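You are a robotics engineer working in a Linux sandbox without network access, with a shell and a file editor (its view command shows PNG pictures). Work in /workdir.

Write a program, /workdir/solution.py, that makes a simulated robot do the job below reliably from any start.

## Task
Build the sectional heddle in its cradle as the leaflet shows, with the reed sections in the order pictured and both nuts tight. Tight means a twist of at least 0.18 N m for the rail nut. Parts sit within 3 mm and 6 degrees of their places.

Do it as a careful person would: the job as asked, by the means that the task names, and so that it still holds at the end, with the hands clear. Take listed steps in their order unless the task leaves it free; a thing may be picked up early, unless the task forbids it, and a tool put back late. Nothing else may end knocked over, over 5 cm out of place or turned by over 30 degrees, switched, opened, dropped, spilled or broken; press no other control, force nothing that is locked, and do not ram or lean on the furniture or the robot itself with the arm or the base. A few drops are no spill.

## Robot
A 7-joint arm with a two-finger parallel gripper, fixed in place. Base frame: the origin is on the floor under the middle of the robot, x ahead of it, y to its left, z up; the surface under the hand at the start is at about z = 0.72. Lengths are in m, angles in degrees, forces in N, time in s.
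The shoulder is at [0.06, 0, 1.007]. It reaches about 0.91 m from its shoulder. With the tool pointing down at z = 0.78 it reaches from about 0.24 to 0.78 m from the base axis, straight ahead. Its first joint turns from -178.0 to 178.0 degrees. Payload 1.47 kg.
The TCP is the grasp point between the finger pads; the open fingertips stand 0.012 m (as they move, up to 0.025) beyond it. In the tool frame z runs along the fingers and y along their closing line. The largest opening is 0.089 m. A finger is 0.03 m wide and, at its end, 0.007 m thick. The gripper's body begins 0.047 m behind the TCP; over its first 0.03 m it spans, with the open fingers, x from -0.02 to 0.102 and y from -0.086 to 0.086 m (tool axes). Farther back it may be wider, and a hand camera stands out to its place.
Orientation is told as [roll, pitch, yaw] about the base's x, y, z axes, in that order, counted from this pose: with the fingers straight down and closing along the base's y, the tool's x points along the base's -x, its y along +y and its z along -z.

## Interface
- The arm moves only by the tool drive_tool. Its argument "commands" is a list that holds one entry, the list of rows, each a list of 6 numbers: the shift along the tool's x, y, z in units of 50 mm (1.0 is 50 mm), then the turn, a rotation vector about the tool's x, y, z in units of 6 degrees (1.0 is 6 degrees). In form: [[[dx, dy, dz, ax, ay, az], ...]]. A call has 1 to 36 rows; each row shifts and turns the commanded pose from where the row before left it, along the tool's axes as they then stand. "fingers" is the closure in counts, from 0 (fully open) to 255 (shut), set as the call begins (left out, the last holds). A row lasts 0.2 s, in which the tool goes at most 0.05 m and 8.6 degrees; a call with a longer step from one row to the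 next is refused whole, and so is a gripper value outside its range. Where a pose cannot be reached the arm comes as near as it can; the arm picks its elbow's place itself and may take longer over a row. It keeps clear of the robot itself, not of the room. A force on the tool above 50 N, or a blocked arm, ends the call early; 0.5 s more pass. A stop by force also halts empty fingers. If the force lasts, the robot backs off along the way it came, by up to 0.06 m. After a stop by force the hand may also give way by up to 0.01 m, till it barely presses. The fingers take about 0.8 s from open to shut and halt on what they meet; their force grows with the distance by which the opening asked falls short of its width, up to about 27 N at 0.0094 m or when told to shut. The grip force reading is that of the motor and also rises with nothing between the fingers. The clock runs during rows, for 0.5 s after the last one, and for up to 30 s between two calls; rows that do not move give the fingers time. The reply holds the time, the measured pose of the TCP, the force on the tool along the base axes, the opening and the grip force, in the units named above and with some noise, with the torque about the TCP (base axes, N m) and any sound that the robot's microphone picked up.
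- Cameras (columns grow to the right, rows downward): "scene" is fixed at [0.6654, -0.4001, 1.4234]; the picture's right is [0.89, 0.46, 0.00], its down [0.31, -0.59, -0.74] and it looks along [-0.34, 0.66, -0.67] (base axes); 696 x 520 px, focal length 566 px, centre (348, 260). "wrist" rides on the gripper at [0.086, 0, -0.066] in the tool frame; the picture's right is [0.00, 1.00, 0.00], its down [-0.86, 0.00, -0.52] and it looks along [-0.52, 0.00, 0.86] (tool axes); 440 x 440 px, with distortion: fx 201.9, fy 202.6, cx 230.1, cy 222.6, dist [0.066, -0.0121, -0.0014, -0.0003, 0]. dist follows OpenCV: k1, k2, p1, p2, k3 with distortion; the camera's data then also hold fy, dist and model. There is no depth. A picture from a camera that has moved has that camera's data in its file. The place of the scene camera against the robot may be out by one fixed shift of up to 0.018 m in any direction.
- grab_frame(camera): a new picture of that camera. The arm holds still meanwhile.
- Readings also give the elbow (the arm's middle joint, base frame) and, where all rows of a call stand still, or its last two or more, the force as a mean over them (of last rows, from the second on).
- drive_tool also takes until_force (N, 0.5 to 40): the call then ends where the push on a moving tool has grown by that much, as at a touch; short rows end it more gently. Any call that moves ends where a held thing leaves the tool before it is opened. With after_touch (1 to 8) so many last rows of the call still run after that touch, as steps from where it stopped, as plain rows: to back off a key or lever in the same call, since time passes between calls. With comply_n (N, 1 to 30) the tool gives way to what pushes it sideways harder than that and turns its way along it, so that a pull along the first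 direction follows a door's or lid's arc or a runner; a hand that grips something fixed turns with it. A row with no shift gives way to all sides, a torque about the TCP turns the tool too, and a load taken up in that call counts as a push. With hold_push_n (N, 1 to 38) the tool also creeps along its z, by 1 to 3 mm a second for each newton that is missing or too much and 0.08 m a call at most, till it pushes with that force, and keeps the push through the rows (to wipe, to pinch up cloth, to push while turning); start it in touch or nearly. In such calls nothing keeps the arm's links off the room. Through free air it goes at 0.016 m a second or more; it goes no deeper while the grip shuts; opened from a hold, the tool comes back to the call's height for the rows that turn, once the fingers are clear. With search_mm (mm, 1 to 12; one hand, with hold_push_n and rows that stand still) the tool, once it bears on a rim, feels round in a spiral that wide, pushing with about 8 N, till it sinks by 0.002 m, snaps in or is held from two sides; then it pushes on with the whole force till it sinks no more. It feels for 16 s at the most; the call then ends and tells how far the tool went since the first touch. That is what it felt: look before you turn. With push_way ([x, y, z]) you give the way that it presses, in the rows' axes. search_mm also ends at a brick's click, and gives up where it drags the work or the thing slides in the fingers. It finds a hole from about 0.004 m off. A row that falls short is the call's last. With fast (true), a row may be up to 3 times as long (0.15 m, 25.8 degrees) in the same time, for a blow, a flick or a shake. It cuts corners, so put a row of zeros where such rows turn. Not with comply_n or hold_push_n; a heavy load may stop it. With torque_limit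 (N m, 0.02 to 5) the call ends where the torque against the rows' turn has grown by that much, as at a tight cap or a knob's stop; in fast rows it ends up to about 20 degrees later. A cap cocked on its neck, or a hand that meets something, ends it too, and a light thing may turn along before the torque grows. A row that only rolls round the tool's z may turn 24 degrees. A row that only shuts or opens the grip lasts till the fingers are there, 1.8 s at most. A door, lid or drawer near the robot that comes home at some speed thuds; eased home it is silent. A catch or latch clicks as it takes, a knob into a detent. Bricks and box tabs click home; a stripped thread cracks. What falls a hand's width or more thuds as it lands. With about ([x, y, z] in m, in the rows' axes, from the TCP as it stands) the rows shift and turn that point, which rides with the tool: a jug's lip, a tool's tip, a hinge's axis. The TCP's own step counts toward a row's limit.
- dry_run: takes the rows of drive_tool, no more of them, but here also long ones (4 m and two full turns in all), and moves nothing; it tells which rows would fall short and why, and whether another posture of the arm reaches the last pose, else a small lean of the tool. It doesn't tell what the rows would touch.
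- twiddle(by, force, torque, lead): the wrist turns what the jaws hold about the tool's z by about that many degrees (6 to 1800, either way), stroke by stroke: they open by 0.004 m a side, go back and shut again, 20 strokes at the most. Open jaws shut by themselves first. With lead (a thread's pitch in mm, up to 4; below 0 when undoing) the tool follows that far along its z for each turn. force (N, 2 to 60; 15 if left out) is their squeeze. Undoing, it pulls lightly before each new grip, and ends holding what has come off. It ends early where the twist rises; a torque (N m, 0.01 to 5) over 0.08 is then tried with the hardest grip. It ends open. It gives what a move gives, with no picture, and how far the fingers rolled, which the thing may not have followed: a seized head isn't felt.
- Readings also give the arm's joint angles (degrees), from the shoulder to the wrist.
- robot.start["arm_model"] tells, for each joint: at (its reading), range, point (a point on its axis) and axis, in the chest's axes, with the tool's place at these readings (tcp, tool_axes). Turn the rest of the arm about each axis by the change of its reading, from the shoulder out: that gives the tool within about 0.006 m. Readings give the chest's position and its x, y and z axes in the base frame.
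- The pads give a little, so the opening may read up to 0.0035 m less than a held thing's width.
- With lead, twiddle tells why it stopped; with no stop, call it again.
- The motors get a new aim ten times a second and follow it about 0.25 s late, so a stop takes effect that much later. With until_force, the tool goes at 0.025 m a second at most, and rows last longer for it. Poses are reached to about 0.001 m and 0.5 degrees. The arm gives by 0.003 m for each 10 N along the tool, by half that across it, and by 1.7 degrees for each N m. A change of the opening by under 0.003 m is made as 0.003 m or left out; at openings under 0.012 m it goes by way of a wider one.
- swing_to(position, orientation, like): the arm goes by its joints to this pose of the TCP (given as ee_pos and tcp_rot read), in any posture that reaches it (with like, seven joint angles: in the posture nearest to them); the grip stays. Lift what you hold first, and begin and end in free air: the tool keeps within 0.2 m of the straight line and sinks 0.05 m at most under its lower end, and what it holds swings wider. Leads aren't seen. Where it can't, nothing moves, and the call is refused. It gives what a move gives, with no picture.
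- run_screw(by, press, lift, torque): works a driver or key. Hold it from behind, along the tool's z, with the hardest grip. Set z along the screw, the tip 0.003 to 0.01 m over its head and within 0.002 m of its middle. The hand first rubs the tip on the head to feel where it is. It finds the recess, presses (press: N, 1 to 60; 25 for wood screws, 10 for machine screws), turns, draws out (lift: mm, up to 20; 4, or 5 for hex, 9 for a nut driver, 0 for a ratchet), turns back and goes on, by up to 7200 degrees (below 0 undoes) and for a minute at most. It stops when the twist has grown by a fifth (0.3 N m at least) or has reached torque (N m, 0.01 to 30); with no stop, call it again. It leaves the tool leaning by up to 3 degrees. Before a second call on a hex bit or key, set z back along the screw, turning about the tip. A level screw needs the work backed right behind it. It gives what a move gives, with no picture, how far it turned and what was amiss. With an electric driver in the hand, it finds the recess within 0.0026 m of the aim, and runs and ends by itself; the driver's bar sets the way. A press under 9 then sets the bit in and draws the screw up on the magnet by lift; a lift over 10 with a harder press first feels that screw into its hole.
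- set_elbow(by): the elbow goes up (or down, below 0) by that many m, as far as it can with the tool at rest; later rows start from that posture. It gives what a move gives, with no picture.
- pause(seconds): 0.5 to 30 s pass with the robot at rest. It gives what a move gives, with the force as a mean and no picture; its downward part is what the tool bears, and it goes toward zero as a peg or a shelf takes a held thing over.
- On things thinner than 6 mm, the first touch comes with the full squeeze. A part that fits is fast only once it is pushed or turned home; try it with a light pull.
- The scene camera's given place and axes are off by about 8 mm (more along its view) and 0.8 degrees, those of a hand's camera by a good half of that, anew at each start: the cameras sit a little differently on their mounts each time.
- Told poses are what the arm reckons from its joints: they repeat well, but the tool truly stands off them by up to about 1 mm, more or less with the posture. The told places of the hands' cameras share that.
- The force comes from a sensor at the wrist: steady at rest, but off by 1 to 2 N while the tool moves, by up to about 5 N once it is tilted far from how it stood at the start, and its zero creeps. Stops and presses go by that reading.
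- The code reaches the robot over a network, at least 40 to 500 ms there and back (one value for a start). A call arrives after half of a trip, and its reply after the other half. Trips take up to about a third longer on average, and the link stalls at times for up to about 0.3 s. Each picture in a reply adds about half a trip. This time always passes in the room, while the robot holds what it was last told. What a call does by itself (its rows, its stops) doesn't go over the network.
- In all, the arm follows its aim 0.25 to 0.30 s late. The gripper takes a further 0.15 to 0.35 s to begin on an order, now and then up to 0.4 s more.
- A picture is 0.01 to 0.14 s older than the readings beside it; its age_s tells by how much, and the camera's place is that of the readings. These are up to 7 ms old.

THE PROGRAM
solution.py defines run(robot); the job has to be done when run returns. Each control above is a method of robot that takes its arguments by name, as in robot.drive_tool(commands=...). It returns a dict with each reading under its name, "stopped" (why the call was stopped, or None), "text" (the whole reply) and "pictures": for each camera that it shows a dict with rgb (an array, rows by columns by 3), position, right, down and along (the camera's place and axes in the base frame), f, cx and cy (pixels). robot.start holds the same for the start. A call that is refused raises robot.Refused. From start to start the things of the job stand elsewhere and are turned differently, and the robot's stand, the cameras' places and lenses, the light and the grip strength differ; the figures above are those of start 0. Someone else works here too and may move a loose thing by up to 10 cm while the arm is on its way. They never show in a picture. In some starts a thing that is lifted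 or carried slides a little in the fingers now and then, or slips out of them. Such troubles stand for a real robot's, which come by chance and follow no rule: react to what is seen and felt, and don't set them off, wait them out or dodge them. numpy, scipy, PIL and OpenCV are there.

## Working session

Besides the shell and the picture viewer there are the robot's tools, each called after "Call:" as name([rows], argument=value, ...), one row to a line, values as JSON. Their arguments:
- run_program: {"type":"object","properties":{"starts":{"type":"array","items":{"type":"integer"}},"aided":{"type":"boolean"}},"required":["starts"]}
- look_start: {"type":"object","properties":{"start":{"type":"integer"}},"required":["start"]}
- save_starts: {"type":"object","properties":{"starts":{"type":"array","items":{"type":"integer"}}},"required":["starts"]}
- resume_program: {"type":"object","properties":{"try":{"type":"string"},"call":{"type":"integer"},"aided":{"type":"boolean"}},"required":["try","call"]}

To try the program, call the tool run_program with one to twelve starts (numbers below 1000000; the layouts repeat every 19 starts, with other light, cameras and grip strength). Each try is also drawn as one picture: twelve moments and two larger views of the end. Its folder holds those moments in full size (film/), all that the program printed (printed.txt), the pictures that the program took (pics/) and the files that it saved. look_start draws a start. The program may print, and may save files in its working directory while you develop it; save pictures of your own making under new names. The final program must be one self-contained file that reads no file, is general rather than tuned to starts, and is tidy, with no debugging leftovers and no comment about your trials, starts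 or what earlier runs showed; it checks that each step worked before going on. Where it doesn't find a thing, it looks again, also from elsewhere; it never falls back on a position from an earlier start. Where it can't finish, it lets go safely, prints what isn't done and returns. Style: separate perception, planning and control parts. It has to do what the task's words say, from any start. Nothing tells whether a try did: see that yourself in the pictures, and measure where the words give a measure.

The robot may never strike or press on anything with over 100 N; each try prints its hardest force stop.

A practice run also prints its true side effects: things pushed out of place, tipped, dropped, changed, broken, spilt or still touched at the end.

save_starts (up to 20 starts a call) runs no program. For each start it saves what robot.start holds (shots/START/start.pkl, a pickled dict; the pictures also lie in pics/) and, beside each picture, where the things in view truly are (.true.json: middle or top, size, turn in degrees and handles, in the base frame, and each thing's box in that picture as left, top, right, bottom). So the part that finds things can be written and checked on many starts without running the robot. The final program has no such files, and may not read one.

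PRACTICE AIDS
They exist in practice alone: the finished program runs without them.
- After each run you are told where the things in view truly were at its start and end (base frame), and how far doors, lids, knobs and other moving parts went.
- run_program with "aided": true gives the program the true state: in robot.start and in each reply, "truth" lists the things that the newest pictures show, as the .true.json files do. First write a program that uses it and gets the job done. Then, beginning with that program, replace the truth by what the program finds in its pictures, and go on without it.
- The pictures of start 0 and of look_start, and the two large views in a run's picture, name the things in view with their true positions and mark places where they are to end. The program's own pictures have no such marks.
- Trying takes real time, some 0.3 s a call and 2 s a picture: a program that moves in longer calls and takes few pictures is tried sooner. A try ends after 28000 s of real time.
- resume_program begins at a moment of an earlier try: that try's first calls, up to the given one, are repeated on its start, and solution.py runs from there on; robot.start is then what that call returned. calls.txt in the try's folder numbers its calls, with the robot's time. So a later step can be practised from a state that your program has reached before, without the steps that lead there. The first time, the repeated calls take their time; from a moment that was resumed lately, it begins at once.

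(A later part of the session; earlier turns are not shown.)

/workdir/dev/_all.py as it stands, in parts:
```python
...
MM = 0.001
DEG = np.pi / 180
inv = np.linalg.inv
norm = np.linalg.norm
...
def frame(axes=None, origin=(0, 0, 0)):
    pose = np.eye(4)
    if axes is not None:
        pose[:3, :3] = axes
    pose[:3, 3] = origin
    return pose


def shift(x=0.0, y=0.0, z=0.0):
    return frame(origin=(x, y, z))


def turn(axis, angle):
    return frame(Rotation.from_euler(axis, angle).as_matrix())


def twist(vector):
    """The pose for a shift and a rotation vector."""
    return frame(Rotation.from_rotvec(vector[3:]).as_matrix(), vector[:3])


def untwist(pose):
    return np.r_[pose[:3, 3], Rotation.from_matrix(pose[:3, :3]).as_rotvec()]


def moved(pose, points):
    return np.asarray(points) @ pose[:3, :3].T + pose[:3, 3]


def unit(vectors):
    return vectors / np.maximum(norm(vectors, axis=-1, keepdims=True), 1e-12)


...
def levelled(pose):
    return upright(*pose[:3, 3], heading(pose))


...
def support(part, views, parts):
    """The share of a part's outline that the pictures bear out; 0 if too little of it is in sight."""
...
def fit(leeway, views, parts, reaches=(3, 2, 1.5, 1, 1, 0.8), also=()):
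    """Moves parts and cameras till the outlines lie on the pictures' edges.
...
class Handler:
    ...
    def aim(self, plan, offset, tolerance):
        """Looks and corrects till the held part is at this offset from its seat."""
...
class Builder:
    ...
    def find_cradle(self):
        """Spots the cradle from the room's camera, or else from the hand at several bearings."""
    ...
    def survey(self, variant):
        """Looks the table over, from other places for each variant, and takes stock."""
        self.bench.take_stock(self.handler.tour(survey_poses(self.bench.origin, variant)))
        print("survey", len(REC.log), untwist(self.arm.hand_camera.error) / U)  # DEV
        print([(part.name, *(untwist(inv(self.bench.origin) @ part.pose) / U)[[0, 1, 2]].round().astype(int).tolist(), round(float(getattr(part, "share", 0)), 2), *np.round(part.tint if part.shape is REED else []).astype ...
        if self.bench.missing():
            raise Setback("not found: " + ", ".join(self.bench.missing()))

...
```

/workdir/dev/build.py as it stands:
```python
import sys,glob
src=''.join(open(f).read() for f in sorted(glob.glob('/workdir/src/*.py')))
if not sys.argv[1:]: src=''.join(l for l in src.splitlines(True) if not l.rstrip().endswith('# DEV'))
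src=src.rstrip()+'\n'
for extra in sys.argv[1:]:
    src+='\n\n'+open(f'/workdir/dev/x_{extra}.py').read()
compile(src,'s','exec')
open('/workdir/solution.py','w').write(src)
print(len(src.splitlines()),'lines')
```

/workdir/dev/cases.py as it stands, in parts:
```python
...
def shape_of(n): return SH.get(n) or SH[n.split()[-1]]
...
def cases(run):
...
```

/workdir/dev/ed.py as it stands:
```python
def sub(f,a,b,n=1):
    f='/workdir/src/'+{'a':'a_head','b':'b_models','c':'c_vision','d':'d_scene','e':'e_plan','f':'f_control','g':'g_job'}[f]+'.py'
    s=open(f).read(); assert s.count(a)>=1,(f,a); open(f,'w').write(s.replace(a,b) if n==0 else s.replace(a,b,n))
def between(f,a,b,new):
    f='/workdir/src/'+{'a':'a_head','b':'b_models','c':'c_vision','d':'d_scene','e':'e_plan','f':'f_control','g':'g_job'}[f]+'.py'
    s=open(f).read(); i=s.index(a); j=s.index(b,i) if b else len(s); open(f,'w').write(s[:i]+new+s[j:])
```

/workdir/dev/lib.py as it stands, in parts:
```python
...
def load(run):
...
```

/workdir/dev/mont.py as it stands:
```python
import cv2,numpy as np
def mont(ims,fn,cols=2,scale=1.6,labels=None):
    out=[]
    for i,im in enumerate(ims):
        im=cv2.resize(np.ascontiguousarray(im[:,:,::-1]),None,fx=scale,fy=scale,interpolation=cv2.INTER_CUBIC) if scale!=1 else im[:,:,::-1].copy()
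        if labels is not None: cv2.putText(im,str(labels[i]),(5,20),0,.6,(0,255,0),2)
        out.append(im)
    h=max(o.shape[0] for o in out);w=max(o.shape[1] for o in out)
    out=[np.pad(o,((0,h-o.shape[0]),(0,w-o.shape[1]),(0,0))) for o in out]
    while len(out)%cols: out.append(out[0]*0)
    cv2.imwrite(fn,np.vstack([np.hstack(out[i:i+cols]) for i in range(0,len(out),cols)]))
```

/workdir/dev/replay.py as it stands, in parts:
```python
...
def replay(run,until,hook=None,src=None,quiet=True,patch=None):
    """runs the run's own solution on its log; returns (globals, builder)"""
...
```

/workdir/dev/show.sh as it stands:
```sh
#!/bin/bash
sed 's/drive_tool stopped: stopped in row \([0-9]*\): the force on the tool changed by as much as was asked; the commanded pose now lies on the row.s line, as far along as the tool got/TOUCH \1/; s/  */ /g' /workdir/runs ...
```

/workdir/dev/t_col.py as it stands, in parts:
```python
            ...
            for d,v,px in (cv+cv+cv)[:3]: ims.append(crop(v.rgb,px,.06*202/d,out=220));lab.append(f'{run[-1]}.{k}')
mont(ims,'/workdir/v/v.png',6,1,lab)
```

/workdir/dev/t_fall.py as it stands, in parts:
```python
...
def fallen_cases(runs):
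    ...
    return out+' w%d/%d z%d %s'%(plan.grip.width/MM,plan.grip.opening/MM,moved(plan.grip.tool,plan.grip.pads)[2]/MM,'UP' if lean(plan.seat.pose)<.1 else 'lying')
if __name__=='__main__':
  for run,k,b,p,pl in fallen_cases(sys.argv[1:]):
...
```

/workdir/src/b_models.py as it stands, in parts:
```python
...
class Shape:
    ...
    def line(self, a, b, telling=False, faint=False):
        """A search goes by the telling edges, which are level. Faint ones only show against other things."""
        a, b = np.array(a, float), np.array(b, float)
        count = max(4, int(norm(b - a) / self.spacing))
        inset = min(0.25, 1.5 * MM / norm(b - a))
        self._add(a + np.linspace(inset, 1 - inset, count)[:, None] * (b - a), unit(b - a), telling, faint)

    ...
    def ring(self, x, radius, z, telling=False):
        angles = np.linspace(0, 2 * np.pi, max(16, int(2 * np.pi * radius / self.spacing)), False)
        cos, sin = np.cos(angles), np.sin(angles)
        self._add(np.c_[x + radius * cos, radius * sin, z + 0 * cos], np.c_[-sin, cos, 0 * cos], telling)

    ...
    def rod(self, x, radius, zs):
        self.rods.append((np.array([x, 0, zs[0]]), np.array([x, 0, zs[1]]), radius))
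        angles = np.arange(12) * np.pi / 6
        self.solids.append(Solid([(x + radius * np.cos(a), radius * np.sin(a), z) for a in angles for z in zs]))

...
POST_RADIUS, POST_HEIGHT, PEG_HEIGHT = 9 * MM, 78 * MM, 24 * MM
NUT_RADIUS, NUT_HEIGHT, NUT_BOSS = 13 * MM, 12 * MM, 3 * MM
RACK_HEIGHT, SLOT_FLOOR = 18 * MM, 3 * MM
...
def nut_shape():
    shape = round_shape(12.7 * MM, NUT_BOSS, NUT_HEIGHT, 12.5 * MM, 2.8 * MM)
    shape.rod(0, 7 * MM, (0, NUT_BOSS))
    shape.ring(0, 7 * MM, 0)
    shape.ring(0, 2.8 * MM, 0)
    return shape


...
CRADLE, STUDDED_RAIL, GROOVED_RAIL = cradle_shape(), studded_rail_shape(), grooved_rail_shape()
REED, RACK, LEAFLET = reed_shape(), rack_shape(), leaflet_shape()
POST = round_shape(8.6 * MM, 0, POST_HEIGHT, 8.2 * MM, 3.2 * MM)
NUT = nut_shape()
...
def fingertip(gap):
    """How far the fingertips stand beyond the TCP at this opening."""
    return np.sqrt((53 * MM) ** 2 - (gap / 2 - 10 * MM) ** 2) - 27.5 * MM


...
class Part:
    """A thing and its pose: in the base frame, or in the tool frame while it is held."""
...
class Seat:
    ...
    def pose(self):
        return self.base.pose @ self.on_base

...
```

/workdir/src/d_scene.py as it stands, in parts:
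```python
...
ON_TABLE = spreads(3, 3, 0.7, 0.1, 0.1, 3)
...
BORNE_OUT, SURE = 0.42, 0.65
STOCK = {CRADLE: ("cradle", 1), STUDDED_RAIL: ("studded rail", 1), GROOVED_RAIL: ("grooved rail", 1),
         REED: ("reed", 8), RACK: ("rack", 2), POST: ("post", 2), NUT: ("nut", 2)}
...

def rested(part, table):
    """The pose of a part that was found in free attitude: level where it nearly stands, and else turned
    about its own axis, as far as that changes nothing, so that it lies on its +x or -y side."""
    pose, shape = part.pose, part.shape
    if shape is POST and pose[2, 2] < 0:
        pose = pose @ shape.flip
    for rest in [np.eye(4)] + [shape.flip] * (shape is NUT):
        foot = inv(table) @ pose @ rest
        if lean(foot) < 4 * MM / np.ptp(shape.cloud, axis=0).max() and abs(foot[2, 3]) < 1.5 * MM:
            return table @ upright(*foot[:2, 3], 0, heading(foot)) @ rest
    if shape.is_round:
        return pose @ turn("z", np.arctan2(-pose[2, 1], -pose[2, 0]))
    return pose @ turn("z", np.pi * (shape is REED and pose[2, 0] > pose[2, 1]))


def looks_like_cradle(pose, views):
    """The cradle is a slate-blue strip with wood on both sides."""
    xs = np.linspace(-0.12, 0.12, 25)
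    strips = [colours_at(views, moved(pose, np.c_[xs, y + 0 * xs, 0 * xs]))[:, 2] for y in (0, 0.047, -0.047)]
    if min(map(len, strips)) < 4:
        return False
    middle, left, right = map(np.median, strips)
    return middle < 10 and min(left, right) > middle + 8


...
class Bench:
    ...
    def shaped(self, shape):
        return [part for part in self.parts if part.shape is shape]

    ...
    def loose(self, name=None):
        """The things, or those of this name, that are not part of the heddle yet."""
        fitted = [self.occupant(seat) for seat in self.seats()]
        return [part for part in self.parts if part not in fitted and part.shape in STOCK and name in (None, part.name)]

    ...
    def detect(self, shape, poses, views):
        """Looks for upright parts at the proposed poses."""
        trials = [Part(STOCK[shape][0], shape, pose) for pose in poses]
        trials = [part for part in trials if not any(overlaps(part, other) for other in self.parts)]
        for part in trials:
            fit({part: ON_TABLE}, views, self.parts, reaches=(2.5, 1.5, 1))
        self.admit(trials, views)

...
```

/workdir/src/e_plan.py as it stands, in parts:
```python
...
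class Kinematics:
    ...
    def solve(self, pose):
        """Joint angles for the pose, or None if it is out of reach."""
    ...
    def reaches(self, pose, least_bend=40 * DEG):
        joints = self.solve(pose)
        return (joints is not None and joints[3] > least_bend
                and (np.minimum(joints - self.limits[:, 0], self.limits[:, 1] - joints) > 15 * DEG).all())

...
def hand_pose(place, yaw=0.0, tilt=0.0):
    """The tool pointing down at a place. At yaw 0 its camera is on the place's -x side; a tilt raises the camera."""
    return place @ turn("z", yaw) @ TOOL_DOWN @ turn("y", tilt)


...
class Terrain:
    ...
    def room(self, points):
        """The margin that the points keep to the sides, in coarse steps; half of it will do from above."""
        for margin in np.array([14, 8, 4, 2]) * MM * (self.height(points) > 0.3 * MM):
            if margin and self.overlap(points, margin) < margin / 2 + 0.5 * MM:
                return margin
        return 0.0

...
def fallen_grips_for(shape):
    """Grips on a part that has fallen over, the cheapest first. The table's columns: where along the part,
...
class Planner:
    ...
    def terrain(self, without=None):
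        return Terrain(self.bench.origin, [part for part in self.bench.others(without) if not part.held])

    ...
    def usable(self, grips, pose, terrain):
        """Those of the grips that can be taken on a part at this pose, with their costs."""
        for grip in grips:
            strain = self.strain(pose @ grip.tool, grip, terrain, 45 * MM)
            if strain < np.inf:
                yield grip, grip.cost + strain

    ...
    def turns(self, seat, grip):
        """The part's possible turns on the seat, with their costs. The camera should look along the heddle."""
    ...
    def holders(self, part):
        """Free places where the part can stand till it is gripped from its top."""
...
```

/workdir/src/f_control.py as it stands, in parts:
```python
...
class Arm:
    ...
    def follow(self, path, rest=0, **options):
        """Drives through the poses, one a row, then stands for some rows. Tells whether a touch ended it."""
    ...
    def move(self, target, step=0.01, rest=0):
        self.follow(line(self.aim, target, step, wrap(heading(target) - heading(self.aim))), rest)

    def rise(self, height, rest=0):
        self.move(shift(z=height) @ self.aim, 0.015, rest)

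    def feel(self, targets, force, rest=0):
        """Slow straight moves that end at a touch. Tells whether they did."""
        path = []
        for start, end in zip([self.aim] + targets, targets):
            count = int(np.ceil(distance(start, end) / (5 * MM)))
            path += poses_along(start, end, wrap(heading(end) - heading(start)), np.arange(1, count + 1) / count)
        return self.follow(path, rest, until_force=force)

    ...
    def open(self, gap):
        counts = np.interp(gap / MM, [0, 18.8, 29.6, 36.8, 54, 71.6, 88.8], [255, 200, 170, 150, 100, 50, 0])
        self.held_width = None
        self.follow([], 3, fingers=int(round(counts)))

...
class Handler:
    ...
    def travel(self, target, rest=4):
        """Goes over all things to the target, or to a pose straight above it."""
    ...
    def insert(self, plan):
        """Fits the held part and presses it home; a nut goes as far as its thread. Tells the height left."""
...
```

```bash
cd /workdir && cat > dev/t_tilt.py <<'E'
from replay import *
for s in sys.argv[1:]:
    G,b=replay(f'015_start{s}',34)
    o=b.bench.origin;f=lambda T:(G['untwist'](T)/G['U'])
    print(s,'origin z %.1f'%(o[2,3]*1000),'normal in own axes',np.round(o[2,:2]/G['DEG'],2),'| z world',[round(p.pose[2,3]*1000-720,1) for p in b.bench.parts if p.name in('post','rack','nut','grooved rail','studded rail')],'| z origin',[round(f(np.linalg.inv(o)@p.pose)[2],1) for p in b.bench.parts if p.name in('post','rack','nut','grooved rail','studded rail')])
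E
cd dev && python3 t_tilt.py 20 22 25 27 29 30 32 33 34 35 2>&1 | sed 's/np.float64//g; s/[()]//g'
```

```text
20 origin z 719.4 normal in own axes [-0.03 -0.22] | z world [-0.2, -0.5, -0.2, -0.4, -0.0, 0.5, 0.0, -0.6] | z origin [0.7, -0.4, 0.2, 0.3, 0.5, 1.4, 0.3, -0.5]
22 origin z 720.3 normal in own axes [-0.06  0.1 ] | z world [-0.6, -0.9, -1.2, -0.1, 0.7, -0.1, -1.0, 0.3] | z origin [-0.9, -1.0, -1.1, -0.6, -0.0, -0.1, -0.7, -0.5]
25 origin z 720.0 normal in own axes [ 0.06 -0.18] | z world [-0.5, -0.4, -0.7, -0.5, -0.4, 0.4, 0.2, -0.8] | z origin [-0.3, -0.7, -0.6, -0.8, 0.0, 0.2, -0.6, -0.7]
27 origin z 720.7 normal in own axes [-0.26 -0.1 ] | z world [-0.5, 0.7, -0.1, 1.6, 1.7, -0.7, -1.9, 2.6] | z origin [-1.0, -0.1, 0.4, -0.3, -0.7, 0.4, -0.5, 0.2]
29 origin z 720.2 normal in own axes [ 0.02 -0.22] | z world [-0.4, -0.1, -0.5, -0.5, 0.4, 0.3, -0.1, 0.4] | z origin [-0.2, -0.6, -0.7, -0.8, 0.5, 0.1, -0.2, -0.1]
30 origin z 720.0 normal in own axes [-0.01 -0.09] | z world [0.3, -0.5, -0.7, -0.6, 0.1, 0.7, -0.3, -0.5] | z origin [0.4, -0.7, -0.7, -0.7, 0.1, 0.8, -0.3, -0.8]
32 origin z 719.7 normal in own axes [0. 0.] | z world [0.4, -0.2, -0.2, -0.1, 0.0, 0.4, -0.2, -0.2] | z origin [0.7, 0.0, 0.1, 0.2, 0.3, 0.7, 0.0, 0.1]
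33 origin z 720.1 normal in own axes [ 0.06 -0.2 ] | z world [-0.5, 0.4, -0.6, 0.6, -0.6, 1.0, -0.6, 0.4] | z origin [-0.3, -0.0, -0.5, 0.1, -0.2, 0.7, -0.4, -0.1]
34 origin z 719.5 normal in own axes [-0.04 -0.06] | z world [-0.6, 0.2, -0.4, -0.6, -0.5, 0.4, -0.4, 1.8] | z origin [-0.1, 0.5, -0.1, -0.0, -0.3, 1.1, -0.2, 2.0]
35 origin z 719.9 normal in own axes [-0.02 -0.1 ] | z world [-0.3, -0.3, -0.1, -0.3, 0.1, 0.1, 0.2, -0.6] | z origin [-0.0, -0.3, -0.1, -0.1, 0.1, 0.4, 0.3, -0.4]
```

```bash
cd /workdir/dev && cat > t_map.py <<'E'
from t_fall import *
def topmap(b,p,S=1.3):
    W,H=int(860*S),int(340*S);im=np.full((H,W,3),235,np.uint8);o=inv(b.origin)
    px=lambda P:np.c_[(P[:,0]*1000+430)*S,(170-P[:,1]*1000)*S].round().astype(np.int32)
    items=[(moved(o@q.pose,s.corners),q) for q in b.parts if q.shape is not LEAFLET for s in q.shape.solids]
    for c,q in sorted(items,key=lambda x:x[0][:,2].max()):
        g=int(200-min(c[:,2].max(),.11)*1500);col=(255,60,60) if q is p else (g,g,g+40) if q.shape is CRADLE else (g+30,g+10,g-20)
        h=cv2.convexHull(px(c));cv2.fillConvexPoly(im,h,col);cv2.polylines(im,[h],True,(0,0,0),1)
    for q in b.shaped(LEAFLET):
        y=(o@q.pose)[1,3];cv2.line(im,*px(np.array([[-.225,y],[.225,y]])).tolist(),(0,150,0),2)
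    return im
if __name__=='__main__':
    ims=[]
    for run,k,b,p,pl in fallen_cases(sys.argv[1:]):
        im=topmap(b,p,.62);T=inv(b.origin)@p.pose;z=moved(T,p.shape.cloud)[:,2]
        n=len(list(pl.usable(fallen_grips_for(p.shape),p.pose,pl.terrain(p))))
        cv2.putText(im,'%s.%d %s z%d..%d n=%d'%(run[-1],k,p.name,z.min()/MM,z.max()/MM,n),(4,14),0,.45,(0,0,200),1);ims.append(im)
    while len(ims)%3: ims.append(ims[0]*0)
    cv2.imwrite('/workdir/v/v.png',np.vstack([np.hstack(ims[k:k+3]) for k in range(0,len(ims),3)])[...,::-1])
E
python3 t_map.py 013_start0 013_start3 013_start5 013_start8
```

```text
(no output)
```

View /workdir/v/v.png

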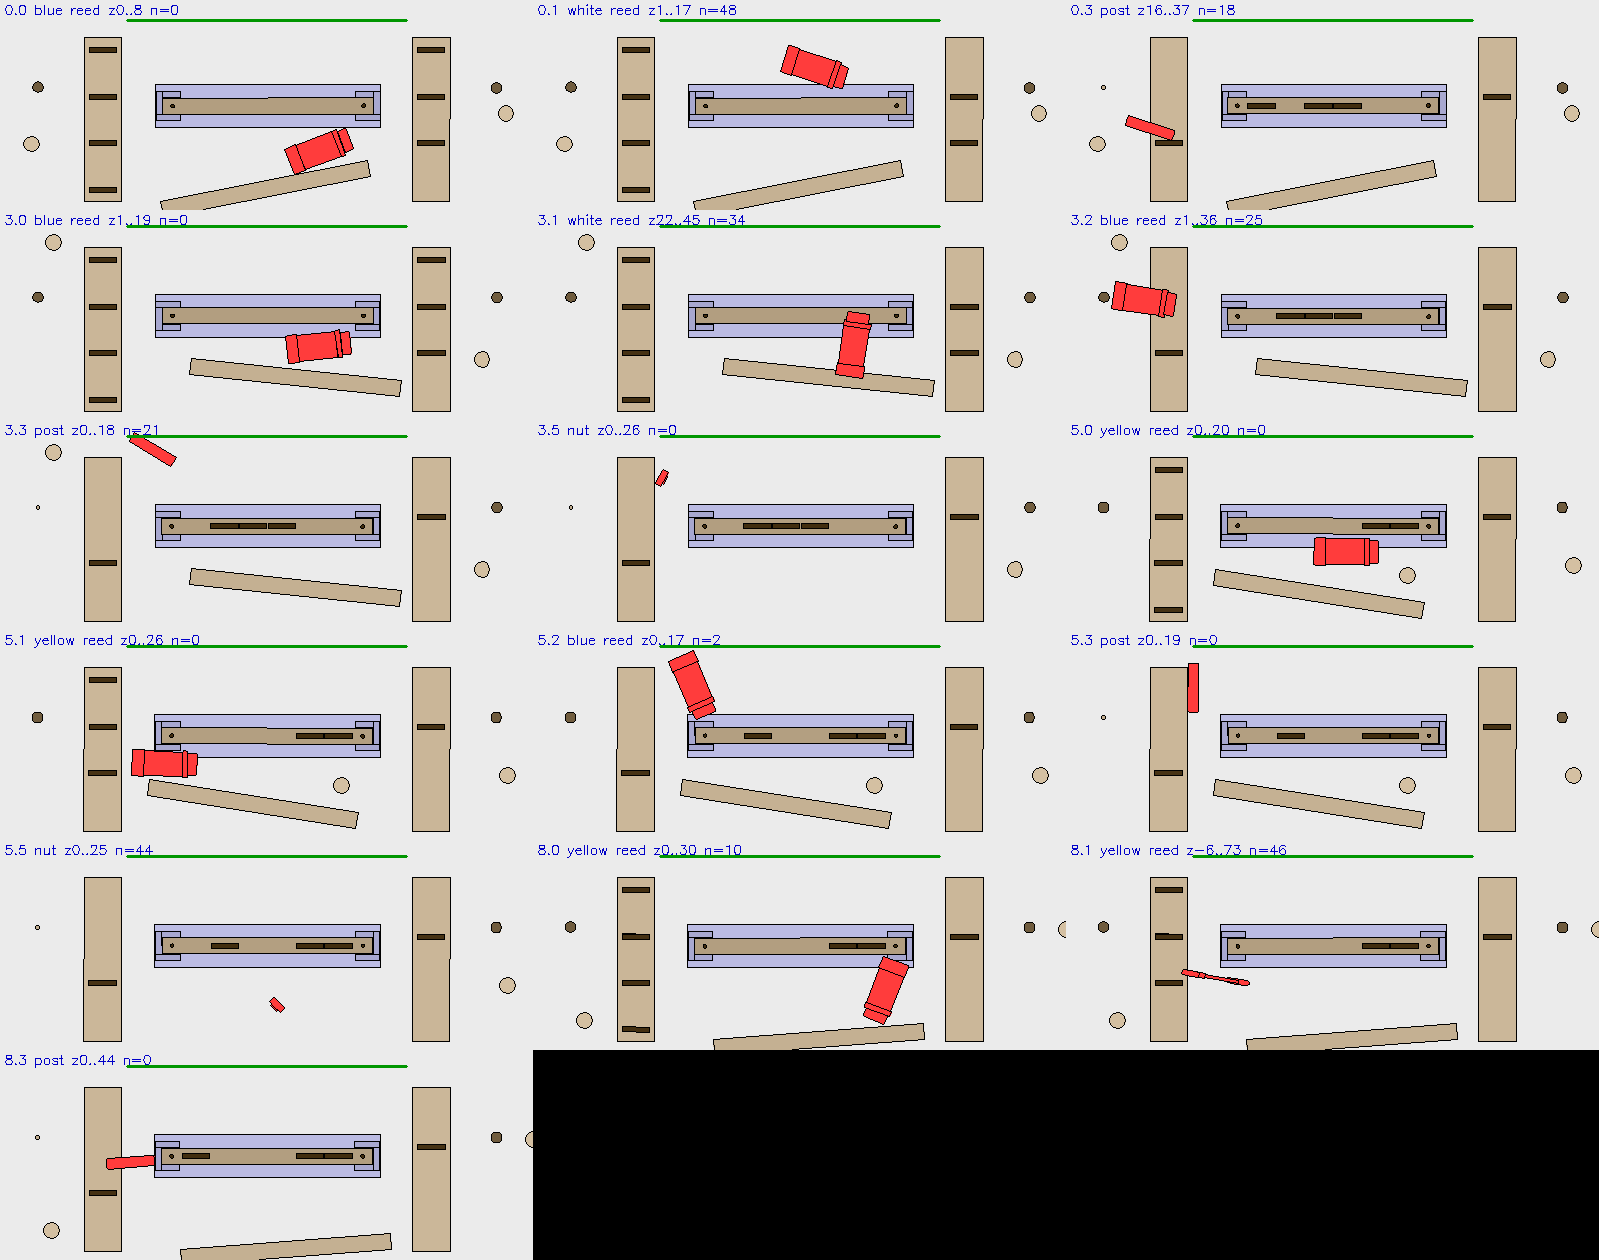

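```bash
cd /workdir && cat > dev/x_drag.py <<'E'
def run(robot):
    b=Builder(robot);b.find_cradle()
    try: b.survey(0)
    except Setback as e: print(e)
    h,arm=b.handler,b.arm;o=b.bench.origin
    part=[p for p in b.bench.loose() if not p.standing][0]
    def tell(tag):
        r=robot.grab_frame(camera='wrist')
        print(tag,[(t['name'],(moved(inv(o),t['centre'])/MM).round(),t['yaw'],t['tilt']) for t in r.get('truth',[]) if t['tilt']>0 or 'rail' in t['name'] and 'nut' not in t['name'] or 'cradle' in t['name']])
    print(untwist(inv(o)@part.pose)/U)
    c=moved(inv(o),part.centre)
    arm.open(0)
    for du,dv,dyaw,force in (0,-22,0,4),(-40,0,0,4),(0,0,15,4),(30,0,0,8),(0,0,-15,8),(-20,0,0,2):
        tip=shift(z=fingertip(0))
        tgt=lambda z,c=c,yaw=0:hand_pose(o@shift(c[0],c[1],z)@tip,np.pi+yaw)
        h.travel(tgt(.04));arm.move(tgt(.03),rest=2);tell('before')
        arm.feel([tgt(0)],force,rest=2);print('touch at',(moved(inv(o)@arm.pose,[0,0,fingertip(0)])/MM),arm.reply['wrist_force'])
        end=o@shift(du*MM,dv*MM)@inv(o)@arm.aim@turn('z',-dyaw*DEG)
        arm.follow(line(arm.aim,end,.004,dyaw*DEG) if not dyaw else [arm.aim@turn('z',-dyaw*DEG*k/8) for k in range(1,9)],hold_push_n=force)
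        print('end',(moved(inv(o)@arm.pose,[0,0,fingertip(0)])/MM),arm.reply['wrist_force'],arm.reply['stopped'])
        arm.aim=arm.pose;arm.rise(.03,2);tell(str((du,dv,dyaw,force)))
        c=c+(du*MM,dv*MM,0)
E
python3 dev/build.py drag rec res && sed -n '130,133p;155,160p' runs/013_start5/calls.txt | cut -c1-120
```

```text
2069 lines
130 225.3 s drive_tool
131 227.1 s drive_tool
132 231.8 s drive_tool
133 231.8 s grab_frame
155 276.8 s set_elbow
156 276.9 s grab_frame
157 278.7 s drive_tool
158 283.3 s drive_tool
159 284.8 s set_elbow
160 284.8 s grab_frame
```

Call:
resume_program(try="013_start5", call=156, aided=true)

```text
start 5: the program ran to its end; ended at 437 s after 73 calls; force stops 0; side effects: none; picture: runs/018_start5/film.png
truly, at the start (base frame, m): studded rail middle [0.421, 0.52, 0.789], turned -45.0 degrees; blue reed section middle [0.169, 0.644, 0.775], turned -45.0 degrees; white reed section middle [0.597, 0.322, 0.775], turned -45.0 degrees; yellow reed section middle [0.063, 0.537, 0.775], turned -45.0 degrees; yellow reed section middle [0.491, 0.216, 0.775], turned -45.0 degrees; white reed section middle [0.222, 0.697, 0.775], turned -45.0 degrees; blue reed section middle [0.438, 0.163, 0.775], turned -45.0 degrees; end post middle [0.106, 0.728, 0.759], turned -45.0 degrees; end post middle [0.629, 0.205, 0.759], turned -45.0 degrees; grooved rail middle [0.253, 0.385, 0.731], turned 126.0 degrees; rail nut middle [0.319, 0.562, 0.726], turned 128.0 degrees; rail nut middle [0.575, 0.126, 0.726], turned -6.0 degrees; heddle cradle middle [0.346, 0.446, 0.73], turned -45.0 degrees; red reed section middle [0.116, 0.59, 0.775], turned -45.0 degrees; red reed section middle [0.544, 0.269, 0.775], turned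 -45.0 degrees
truly, at the end (base frame, m): studded rail middle [0.347, 0.446, 0.797], turned -45.0 degrees; blue reed section middle [0.169, 0.644, 0.775], turned -45.0 degrees; white reed section middle [0.396, 0.397, 0.791], turned -45.0 degrees; yellow reed section middle [0.063, 0.537, 0.775], turned -45.0 degrees; yellow reed section middle [0.299, 0.41, 0.724], turned 45.0 degrees; white reed section middle [0.222, 0.697, 0.775], turned -45.0 degrees; blue reed section middle [0.429, 0.364, 0.791], turned -45.0 degrees; end post middle [0.106, 0.728, 0.759], turned -45.0 degrees; end post middle [0.629, 0.205, 0.759], turned -45.0 degrees; grooved rail middle [0.253, 0.385, 0.731], turned 126.0 degrees; rail nut middle [0.375, 0.305, 0.726], turned 127.0 degrees; rail nut middle [0.575, 0.126, 0.726], turned -6.0 degrees; heddle cradle middle [0.346, 0.446, 0.73], turned -45.0 degrees; red reed section middle [0.116, 0.59, 0.775], turned -45.0 degrees; red reed section middle [0.544, 0.269, 0.775], turned -45.0 degrees; sectional heddle leaflet middle [0.519, 0.618, 0.853], turned -45.0 degrees

cpu 99.79490413500001 calls 72
```

```bash
cd /workdir && dev/show.sh 018_start5 | grep -v 'elbow\|confirm' | cut -c1-330 | tail -42
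```

```text
leaflet 0.14378336567411604 61 67
survey 29 [ 5.19 4.97 5.03 -0.43 -0.11 0.13]
[('cradle', 0, 0, 0, 0.68), ('studded rail', 0, 1, 8, 0.81), ('grooved rail', -23, -109, 0, 0.96), ('red reed', 265, 15, 3, 0.8, 74, 52), ('white reed', -265, 90, 4, 0.74, 5, 19), ('blue reed', -265, 15, 3, 0.73, 6, -39), ('red reed', -265, -60, 3, 0.64, 81, 58), ('yellow reed', -265, -135, 3, 0.63, 12, 76), ('rack', 265, -22, 0
[ 73.43 -41.69 10.85 80.39 -61.1 -81.47]
before [('studded rail', array([ 1., -0., 77.]), -45.0, 0), ('white reed section', array([71., -0., 71.]), -45.0, 1), ('yellow reed section', array([ 22., -43., 10.]), 44.0, 90), ('grooved rail', array([ -23., -110., 11.]), 126.0, 0), ('heddle cradle', array([-0., -1., 10.]), -45.0, 0)]
 [33] TOUCH 5 F=[0.1, -0.5, 0.4]
touch at [ 21.2 -42.76 13.58] [0.1, -0.5, 0.4]
end [ 20.43 -65.8 6.45] [0.2, -0.2, -0.2] None
(0, -22, 0, 4) [('studded rail', array([ 1., -0., 77.]), -45.0, 0), ('yellow reed section', array([ 21., -60., 4.]), 45.0, 90), ('grooved rail', array([ -23., -110., 11.]), 126.0, 0), ('heddle cradle', array([-0., -1., 10.]), -45.0, 0)]
before [('studded rail', array([ 1., -0., 77.]), -45.0, 0), ('yellow reed section', array([ 21., -60., 4.]), 45.0, 90), ('grooved rail', array([ -23., -110., 11.]), 126.0, 0), ('heddle cradle', array([-0., -1., 10.]), -45.0, 0)]
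 [40] TOUCH 8 F=[0.2, -1.1, 0.4]
touch at [ 21.97 -61.53 5.95] [0.2, -1.1, 0.4]
end [-16.21 -60.71 5.99] [1.2, -1.9, 3.9] None
(-40, 0, 0, 4) [('studded rail', array([ 1., -0., 77.]), -45.0, 0), ('yellow reed section', array([-16., -59., 4.]), 45.0, 90), ('grooved rail', array([ -23., -110., 11.]), 126.0, 0), ('heddle cradle', array([-0., -1., 10.]), -45.0, 0)]
before [('studded rail', array([ 1., -0., 77.]), -45.0, 0), ('yellow reed section', array([-16., -59., 4.]), 45.0, 90), ('grooved rail', array([ -23., -110., 11.]), 126.0, 0), ('heddle cradle', array([-0., -1., 10.]), -45.0, 0)]
 [47] TOUCH 7 F=[0.0, -0.4, 0.3]
touch at [-19.82 -63.98 6.19] [0.0, -0.4, 0.3]
end [-20.18 -63.57 5.99] [-0.7, -2.1, 4.1] None
(0, 0, 15, 4) [('studded rail', array([ 1., -0., 77.]), -45.0, 0), ('yellow reed section', array([-16., -59., 4.]), 45.0, 90), ('grooved rail', array([ -23., -110., 11.]), 126.0, 0), ('heddle cradle', array([-0., -1., 10.]), -45.0, 0)]
before [('studded rail', array([ 1., -0., 77.]), -45.0, 0), ('yellow reed section', array([-16., -59., 4.]), 45.0, 90), ('grooved rail', array([ -23., -110., 11.]), 126.0, 0), ('heddle cradle', array([-0., -1., 10.]), -45.0, 0)]
 [54] TOUCH 8 F=[0.0, -0.9, 0.8]
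touch at [-18.21 -63.26 5.99] [0.0, -0.9, 0.8]
end [ 8.98 -62.13 5.77] [-2.7, 0.9, 6.5] None
(30, 0, 0, 8) [('studded rail', array([ 1., -0., 77.]), -45.0, 0), ('yellow reed section', array([ 13., -59., 4.]), 45.0, 90), ('grooved rail', array([ -23., -110., 11.]), 126.0, 0), ('heddle cradle', array([-0., -1., 10.]), -45.0, 0)]
before [('studded rail', array([ 1., -0., 77.]), -45.0, 0), ('yellow reed section', array([ 13., -59., 4.]), 45.0, 90), ('grooved rail', array([ -23., -110., 11.]), 126.0, 0), ('heddle cradle', array([-0., -1., 10.]), -45.0, 0)]
 [61] TOUCH 7 F=[0.2, -0.2, -0.5]
touch at [ 14.38 -63.72 6.06] [0.2, -0.2, -0.5]
end [ 13.23 -63. 5.96] [-2.3, -1.5, 8.1] None
(0, 0, -15, 8) [('studded rail', array([ 1., -0., 77.]), -45.0, 0), ('yellow reed section', array([ 12., -59., 4.]), 45.0, 90), ('grooved rail', array([ -23., -110., 11.]), 126.0, 0), ('heddle cradle', array([-0., -1., 10.]), -45.0, 0)]
before [('studded rail', array([ 1., -0., 77.]), -45.0, 0), ('yellow reed section', array([ 12., -59., 4.]), 45.0, 90), ('grooved rail', array([ -23., -110., 11.]), 126.0, 0), ('heddle cradle', array([-0., -1., 10.]), -45.0, 0)]
 [68] TOUCH 6 F=[0.1, -0.3, 0.3]
touch at [ 11.97 -64.4 6.16] [0.1, -0.3, 0.3]
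end [ -7.82 -63.92 5.98] [1.1, 0.0, 2.2] None
(-20, 0, 0, 2) [('studded rail', array([ 1., -0., 77.]), -45.0, 0), ('yellow reed section', array([ -8., -59., 4.]), 45.0, 90), ('grooved rail', array([ -23., -110., 11.]), 126.0, 0), ('heddle cradle', array([-0., -1., 10.]), -45.0, 0)]
```

```bash
cd /workdir/dev && (time python3 t_fall.py 013_start0 013_start3 > /tmp/f1.txt 2>&1 & time python3 t_fall.py 013_start5 013_start8 014_start2 014_start5 014_start7 014_start8 > /tmp/f2.txt 2>&1; wait) 2>&1 | grep real; cat /tmp/f1.txt /tmp/f2.txt | cut -c1-200
```

```text
real	0m18.840s
real	0m53.645s
start0 0 blue reed 1s ('none; usable', 0)
start0 1 white reed 2s  (-16,76) lean 23 cam -1 roll -5 room 4 j5,6=-21,60; (163,79) lean 20 cam -1 roll 0 room 8 j5,6=20,58; w44/58 z93 lying
start0 1 white reed 1s  (169,79) lean 45 cam +1 roll 0 room 8 j5,6=35,85; (264,-160) lean 44 cam -1 roll 0 room 14 j5,6=90,35; w44/58 z93 UP
start0 3 post 3s  (-322,-27) lean 35 cam -1 roll 0 room 8 j5,6=-17,83; (-305,79) lean 58 cam +1 roll 0 room 14 j5,6=76,59; w18/32 z14 UP
start3 0 blue reed 0s ('none; usable', 0)
start3 1 white reed 1s ('none; usable', 34)
start3 2 blue reed 1s  (-349,31) lean 8 cam +1 roll 2 room 4 j5,6=5,34; (-108,95) lean 23 cam +1 roll 0 room 8 j5,6=-23,58; w44/58 z93 lying
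start3 2 blue reed 1s  (-101,95) lean 45 cam +1 roll 0 room 4 j5,6=70,47; (-264,-109) lean 44 cam -1 roll 0 room 14 j5,6=26,88; w44/50 z93 UP
start3 3 post 3s  (-161,108) lean 31 cam -1 roll 0 room 4 j5,6=78,14; (-171,80) lean 57 cam +1 roll 0 room 14 j5,6=-37,109; w18/32 z64 UP
start3 5 nut 1s ('none; usable', 0)
start5 0 yellow reed 1s ('none; usable', 0)
start5 1 yellow reed 0s ('none; usable', 0)
start5 2 blue reed 1s  (-173,84) lean 6 cam +1 roll 0 room 8 j5,6=-1,41; (-87,79) lean 11 cam +1 roll 0 room 2 j5,6=-13,56; w42/48 z54 lying
start5 2 blue reed 1s  (-41,79) lean 45 cam +1 roll 0 room 8 j5,6=57,57; (-265,-109) lean 45 cam -1 roll 0 room 14 j5,6=23,108; w44/58 z93 UP
start5 3 post 1s ('none; usable', 0)
start5 5 nut 4s ('none; usable', 44)
start8 0 yellow reed 1s  (135,-75) lean 12 cam -1 roll 0 room 14 j5,6=29,5; (58,-85) lean 0 cam +1 roll 0 room 4 j5,6=0,18; w42/56 z54 lying
start8 0 yellow reed 1s  (13,-85) lean 45 cam +1 roll 0 room 8 j5,6=-68,48; (264,-34) lean 44 cam -1 roll 0 room 14 j5,6=-22,96; w44/58 z93 UP
start8 1 yellow reed 18s ('none; usable', 46)
start8 3 post 1s ('none; usable', 0)
start2 0 studded rail 8s ('none; usable', 80)
start5 0 studded rail 3s ('none; usable', 42)
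start7 0 studded rail 4s ('none; usable', 76)
start8 0 studded rail 4s ('none; usable', 82)
```

```bash
cd /workdir/dev && cat > t_why.py <<'E'
from t_fall import *
def why(pl,tool,grip,terrain,rise):
    slant,roll=np.arccos(np.clip(-tool[2,2],-1,1)),np.arcsin(abs(tool[2,1]))
    if slant>62*DEG or roll>36*DEG: return None
    if abs(moved(terrain.to_table@tool,[0,0,-.3])[0])>.56: return 'side'
    r=terrain.room(moved(tool,grip.cloud));j=pl.kinematics.solve(tool)
    return 'room%d %s %s'%(r/MM,'noIK' if j is None else (j/DEG).round().astype(int),'ok' if pl.kinematics.reaches(tool) and pl.kinematics.reaches(shift(z=rise)@tool,30*DEG) else 'FAR')
if __name__=='__main__':
  for run,k,b,p,pl in fallen_cases(sys.argv[1:2]):
    if k!=int(sys.argv[2]): continue
    t=pl.terrain(p);o=inv(b.origin);print('origin',pv(b.origin),pl.kinematics.limits.T/DEG)
    for seat in pl.holders(p)[:6]:
        for g in fallen_grips_for(p.shape):
            if g.cost: continue
            for turned,_ in pl.turns(seat,g):
                T=seat.pose@turned@g.tool;w=why(pl,T,g,t,seat.guided+.02)
                if w and abs(T[2,1])<.05: print((o@seat.pose)[:2,3]/MM,'tilt',round(g.tilt/DEG),'lean',(o[:3,:3]@-T[:3,2]).round(2),'cam',np.sign(T[2,0]),w)
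E
python3 t_why.py 013_start3 1
```

```text
origin [460.08 119.13 720.01  -0.06  -0.02 -90.03] [[-175. -116. -175.   -3. -175.  -95. -175.]
 [ 175.  118.  175.  181.  175.  178.  175.]]
[ 265.21 -134.68] tilt 36 lean [-0.    0.81  0.59] cam -1.0 room0 [-16  29   0 111 -13  92 -10] ok
[ 265.21 -134.68] tilt 36 lean [-0.   -0.81  0.59] cam -1.0 room14 [ -54  -26    0 -179  106   43   30] FAR
[ 265.21 -134.68] tilt 45 lean [-0.    0.71  0.71] cam -1.0 room0 [-18  21   0 119 -12  84 -11] ok
[ 265.21 -134.68] tilt 45 lean [-0.   -0.71  0.71] cam -1.0 room14 [ -41  -32    0 -180  100   28   47] FAR
[ 265.21 -134.68] tilt 52 lean [-0.    0.62  0.79] cam -1.0 room0 [-19  14   0 125 -12  77 -12] ok
[ 265.21 -134.68] tilt 52 lean [-0.   -0.62  0.79] cam -1.0 room14 [-34 -34   0 180  88  20  65] FAR
[ 265.21 -134.68] tilt 58 lean [-0.    0.53  0.85] cam -1.0 room0 [-20   9   0 131 -11  71 -13] ok
[ 265.21 -134.68] tilt 58 lean [-0.   -0.53  0.85] cam -1.0 room14 [-31 -35   0 180  68  17  86] FAR
[ 265.21 -134.68] tilt -32 lean [-0.    0.85  0.53] cam 1.0 room0 [-16  32   0 108 -14  96 170] FAR
[ 265.21 -134.68] tilt -32 lean [-0.   -0.85  0.53] cam 1.0 room14 [ -60  -23    0 -179  106   49 -156] FAR
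[ 265.21 -134.68] tilt 36 lean [-0.81  0.    0.59] cam -1.0 room14 [ 11  -4   0 161 -65  61 -26] ok
[ 265.21 -134.68] tilt 36 lean [ 0.81 -0.    0.59] cam -1.0 room14 [-54  21   0 125  29  83  19] ok
[ 265.21 -134.68] tilt 45 lean [-0.71  0.    0.71] cam -1.0 room14 [  4 -12   0 164 -62  53 -36] ok
[ 265.21 -134.68] tilt 45 lean [ 0.71 -0.    0.71] cam -1.0 room14 [-52  13   0 131  27  75  22] ok
[ 265.21 -134.68] tilt 52 lean [-0.62  0.    0.79] cam -1.0 room14 [ -2 -17   0 165 -57  47 -46] ok
[ 265.21 -134.68] tilt 52 lean [ 0.61 -0.    0.79] cam -1.0 room14 [-49   7   0 136  25  69  25] ok
[ 265.21 -134.68] tilt 58 lean [-0.53  0.    0.85] cam -1.0 room14 [ -7 -20   0 166 -51  43 -56] FAR
[ 265.21 -134.68] tilt 58 lean [ 0.53 -0.    0.85] cam -1.0 room14 [-47   2   0 140  24  64  28] ok
[ 265.21 -134.68] tilt -32 lean [-0.85  0.    0.53] cam 1.0 room14 [ 13  -1   0 160 -66  65 158] ok
[ 265.21 -134.68] tilt -32 lean [ 0.85 -0.    0.53] cam 1.0 room14 [ -55   24    0  122   29   87 -162] FAR
[265.32  90.32] tilt 36 lean [-0.    0.81  0.59] cam -1.0 room0 noIK FAR
[265.32  90.32] tilt 36 lean [-0.   -0.81  0.59] cam -1.0 room0 [-21  10   0 143 143  29  20] ok
[265.32  90.32] tilt 45 lean [-0.    0.71  0.71] cam -1.0 room0 noIK FAR
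[265.32  90.32] tilt 45 lean [-0.   -0.71  0.71] cam -1.0 room0 [-17  10   0 138 132  16  34] ok
[265.32  90.32] tilt 52 lean [-0.    0.62  0.79] cam -1.0 room0 [-12  57   0  55  -8 105 -12] ok
[265.32  90.32] tilt 52 lean [-0.   -0.62  0.79] cam -1.0 room0 [-13  10   0 136 113   9  56] ok
[265.32  90.32] tilt 58 lean [-0.    0.53  0.85] cam -1.0 room0 [-13  49   0  68  -7  95 -11] ok
[265.32  90.32] tilt 58 lean [-0.   -0.53  0.85] cam -1.0 room0 [-12   9   0 139  83   6  87] ok
[265.32  90.32] tilt -32 lean [-0.    0.85  0.53] cam 1.0 room0 noIK FAR
[265.32  90.32] tilt -32 lean [-0.   -0.85  0.53] cam 1.0 room0 [ -23   10    0  145  146   36 -164] FAR
[265.32  90.32] tilt 36 lean [-0.81  0.    0.59] cam -1.0 room14 [  6  27   0 117 -63  65 -40] ok
[265.32  90.32] tilt 36 lean [ 0.81 -0.    0.59] cam -1.0 room14 [-37  46   0  84  40  90  37] ok
[265.32  90.32] tilt 45 lean [-0.71  0.    0.71] cam -1.0 room14 [  3  23   0 119 -57  58 -47] ok
[265.32  90.32] tilt 45 lean [ 0.71 -0.    0.71] cam -1.0 room14 [-35  39   0  91  36  81  39] ok
[265.32  90.32] tilt 52 lean [-0.62  0.    0.79] cam -1.0 room14 [  0  20   0 120 -51  53 -53] ok
[265.32  90.32] tilt 52 lean [ 0.61 -0.    0.79] cam -1.0 room14 [-32  35   0  96  32  75  42] ok
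[265.32  90.32] tilt 58 lean [-0.53  0.    0.85] cam -1.0 room14 [ -3  19   0 121 -45  49 -60] ok
[265.32  90.32] tilt 58 lean [ 0.53 -0.    0.85] cam -1.0 room14 [-30  31   0 100  29  70  44] ok
[265.32  90.32] tilt -32 lean [-0.85  0.    0.53] cam 1.0 room14 [  8  29   0 116 -65  68 143] ok
[265.32  90.32] tilt -32 lean [ 0.85 -0.    0.53] cam 1.0 room14 [ -38   49    0   81   42   93 -143] ok
```

```bash
cd /workdir && cat > dev/t_slips.py <<'E'
import pickle,glob,numpy as np,sys
for f in sorted(glob.glob('/workdir/runs/0*/log.pkl')):
    run=f.split('/')[-2]
    if run[:3] in('013','014','016','017','018') or run[:3]<(sys.argv[1:] or ['0'])[0]: continue
    try: L=pickle.load(open(f,'rb'))
    except Exception: continue
    close=None;prev=None
    for i,(n,k,r) in enumerate(L):
        if not isinstance(r,dict) or 'ee_pos' not in r: continue
        if k.get('fingers')==255: close=(i,r)
        s=r.get('stopped') or ''
        if close and ('left the' in s or 'leave' in s or 'lost' in s or 'slip' in s and n!='twiddle' or (n=='drive_tool' and 'fingers' not in k and prev['finger_gap']>.004 and r['finger_gap']<prev['finger_gap']-.004 and prev['grip_force']>10)):
            d=np.array(r['ee_pos'])-close[1]['ee_pos']
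            print(run,i,'w%.0f'%(close[1]['finger_gap']*1e3),'calls after close',i-close[0],'dt %.1f'%(r['time']-close[1]['time']),'moved xy %.0f z %.0f'%(np.hypot(*d[:2])*1e3,d[2]*1e3),len(k['commands'][0]),s[:60]);close=None
        prev=r
E
python3 dev/t_slips.py; cd dev; python3 - <<'E'
from cases import *
for run in ['013_start3','013_start5','013_start0','013_start8']:
    for k,c in enumerate(cases(run)):
        if 'rail' in c['name'] or 'nut' in c['name']:
            t=c['truth'];o=inv(c['bench'].origin)
            print(run,k,c['name'],'at',(moved(o,c['at'][:3,3])/MM).round(),t and ((moved(o,t['centre'])/MM).round(),t['tilt']))
E
```

```text
013_start3 4 grooved rail at [ 29. -77.  90.] (array([ 36., -94.,  11.]), 0)
013_start3 5 nut at [-158.    2.  164.] (array([-223.,   77.,   13.]), 90)
013_start5 4 grooved rail at [-16. -89.  79.] (array([ -24., -108.,   11.]), 0)
013_start5 5 nut at [-17. -40. 134.] (array([ 15., -97.,  13.]), 90)
013_start0 4 nut at [-324.  -47.  118.] (array([-356.,  -49.,    6.]), 0)
013_start8 4 nut at [-284.  -81.  123.] (array([-313., -100.,    6.]), 0)Traceback (most recent call last):
  File "/workdir/dev/t_slips.py", line 8, in <module>
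    for i,(n,k,r) in enumerate(L):
          ^^^^^^^
ValueError: not enough values to unpack (expected 3, got 2)
```

```bash
cd /workdir && sed -i 's/    close=None;prev=None/    if len(L[0])!=3: continue\n    close=None;prev=None/' dev/t_slips.py && python3 dev/t_slips.py 007 2>&1 | cut -c1-170
```

```text
012_start1 37 w26 calls after close 4 dt 6.1 moved xy 86 z 40 12 stopped in row 7: the held thing left the tool; the commande
012_start4 87 w8 calls after close 4 dt 7.9 moved xy 197 z 139 17 stopped in row 11: the held thing left the tool; the command
012_start6 35 w26 calls after close 2 dt 2.5 moved xy 0 z 31 9 stopped in row 8: the held thing left the tool; the commande
012_start6 465 w26 calls after close 167 dt 156.2 moved xy 1 z 29 11 stopped in row 6: the held thing left the tool; the commande
012_start6 523 w26 calls after close 26 dt 31.9 moved xy 5 z 59 18 
012_start7 162 w8 calls after close 2 dt 2.9 moved xy 1 z 30 9 stopped in row 7: the held thing left the tool; the commande
015_start20 279 w26 calls after close 4 dt 5.5 moved xy 102 z 127 19 stopped in row 8: the held thing left the tool; the commande
015_start20 461 w26 calls after close 131 dt 118.5 moved xy 114 z 122 22 stopped in row 12: the held thing left the tool; the command
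015_start25 168 w8 calls after close 4 dt 6.2 moved xy 153 z 87 17 stopped in row 10: the held thing left the tool; the command
015_start30 67 w8 calls after close 4 dt 5.6 moved xy 141 z 136 17 stopped in row 9: the held thing left the tool; the commande
```

```bash
cd /workdir && cat > /tmp/e2.py <<'E'
import sys;sys.path.insert(0,'/workdir/dev')
from ed import *
# ---- models
sub('b','NUT_RADIUS, NUT_HEIGHT, NUT_BOSS = 13 * MM, 12 * MM, 3 * MM','NUT_RADIUS, NUT_HEIGHT, NUT_BOSS = 13 * MM, 12 * MM, 3.3 * MM')
sub('b','''    shape.rod(0, 7 * MM, (0, NUT_BOSS))
    shape.ring(0, 7 * MM, 0)''','''    shape.rod(0, 7.4 * MM, (0, NUT_BOSS))
    shape.ring(0, 7.4 * MM, 0)''')
# ---- rests
between('d','def rested(part','def looks_like_cradle','''def put_down(shape, pose, table, axis):
    """The nearest pose in which the part rests on the table with this axis of its own plumb."""
    local = inv(table) @ pose
    up = local[:3, axis] * np.sign(local[2, axis])
    righted = twist(np.r_[0, 0, 0, unit(np.cross(up, (0, 0, 1))) * np.arccos(min(up[2], 1))]) @ frame(local[:3, :3])
    across = moved(local, shape.middle) - moved(righted, shape.middle)
    return table @ shift(*across[:2], -moved(righted, shape.cloud)[:, 2].min()) @ righted


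def rested(part, table):
    """The pose of a part that was found in free attitude: turned about its own axis, as far as that changes
    nothing, so that it lies on its -x or +y side, and flat on the table where it nearly is."""
    pose, shape = part.pose, part.shape
    if shape is POST and pose[2, 2] < 0:
        pose = pose @ shape.flip
    if shape.is_round:
        pose = pose @ turn("z", np.arctan2(-pose[2, 1], -pose[2, 0]))
    elif shape is REED and pose[2, 0] > pose[2, 1]:
        pose = pose @ turn("z", np.pi)
    flat = put_down(shape, pose, table, np.abs(pose[2, :3]).argmax())
    return flat if norm(moved(flat, shape.cloud) - moved(pose, shape.cloud), axis=1).max() < 3.5 * MM else pose


''')
sub('d','so that it lies on its -x or +y side','so that it lies on its +x or -y side')
sub('d','''        trials = [Part(STOCK[shape][0], shape, pose) for pose in poses]
''','''        trials = [Part(STOCK[shape][0], shape, pose) for pose in poses]
        trials += [Part("nut", NUT, pose @ NUT.flip) for pose in poses if shape is NUT]
''')
sub('d','"""Looks for upright parts at the proposed poses."""','"""Looks for upright parts at the proposed poses; a nut may also be upside down."""')
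E
python3 /tmp/e2.py && cat > dev/t_flip.py <<'E'
from replay import *
import lib
from lib import *
from replay import replay
for s,first,last in [(20,1,34),(20,280,308),(22,1,34),(25,1,34),(27,1,34),(29,1,34),(30,1,34),(32,1,34),(33,1,34),(34,1,34),(35,1,34)]:
    G,b=replay(f'015_start{s}',last+2)
    arm,L,V=load(f'015_start{s}');arm.hand_camera.error=b.arm.hand_camera.error
    views=[V[i] for i in V if first<=i<=last and V[i].camera.on_hand][:12]
    from cases import shape_of
    parts=[Part(p.name,shape_of(p.name),p.pose) for p in b.bench.parts if p.name!='nut' and not p.held];out=[]
    for n in b.bench.parts:
        if n.name=='nut':
            r=[]
            for f in np.eye(4),NUT.flip:
                t=Part('nut',NUT,levelled(n.pose)@f);fit({t:ON_TABLE},views,parts,reaches=(2.5,1.5,1));r.append(round(float(support(t,views,parts)),2))
            out.append(r)
    print(s,first,out,flush=True)
E
cd dev && timeout 550 python3 t_flip.py
```

```text
20 1 [[0.91, 0.58], [0.86, 0.58]]
20 280 [[0.93, 0.54], [0.51, 0.51]]
22 1 [[0.83, 0.46], [0.72, 0.54]]
25 1 [[0.89, 0.51], [0.83, 0.53]]
27 1 [[0.83, 0.57], [0.8, 0.55]]
29 1 [[0.91, 0.59], [0.9, 0.63]]
30 1 [[0.88, 0.55], [0.82, 0.51]]
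32 1 [[0.91, 0.57], [0.0, 0.0]]
33 1 [[0.94, 0.61], [0.89, 0.5]]
34 1 [[0.85, 0.56], [0.83, 0.6]]
35 1 [[0.9, 0.6], [0.03, 0.01]]
```

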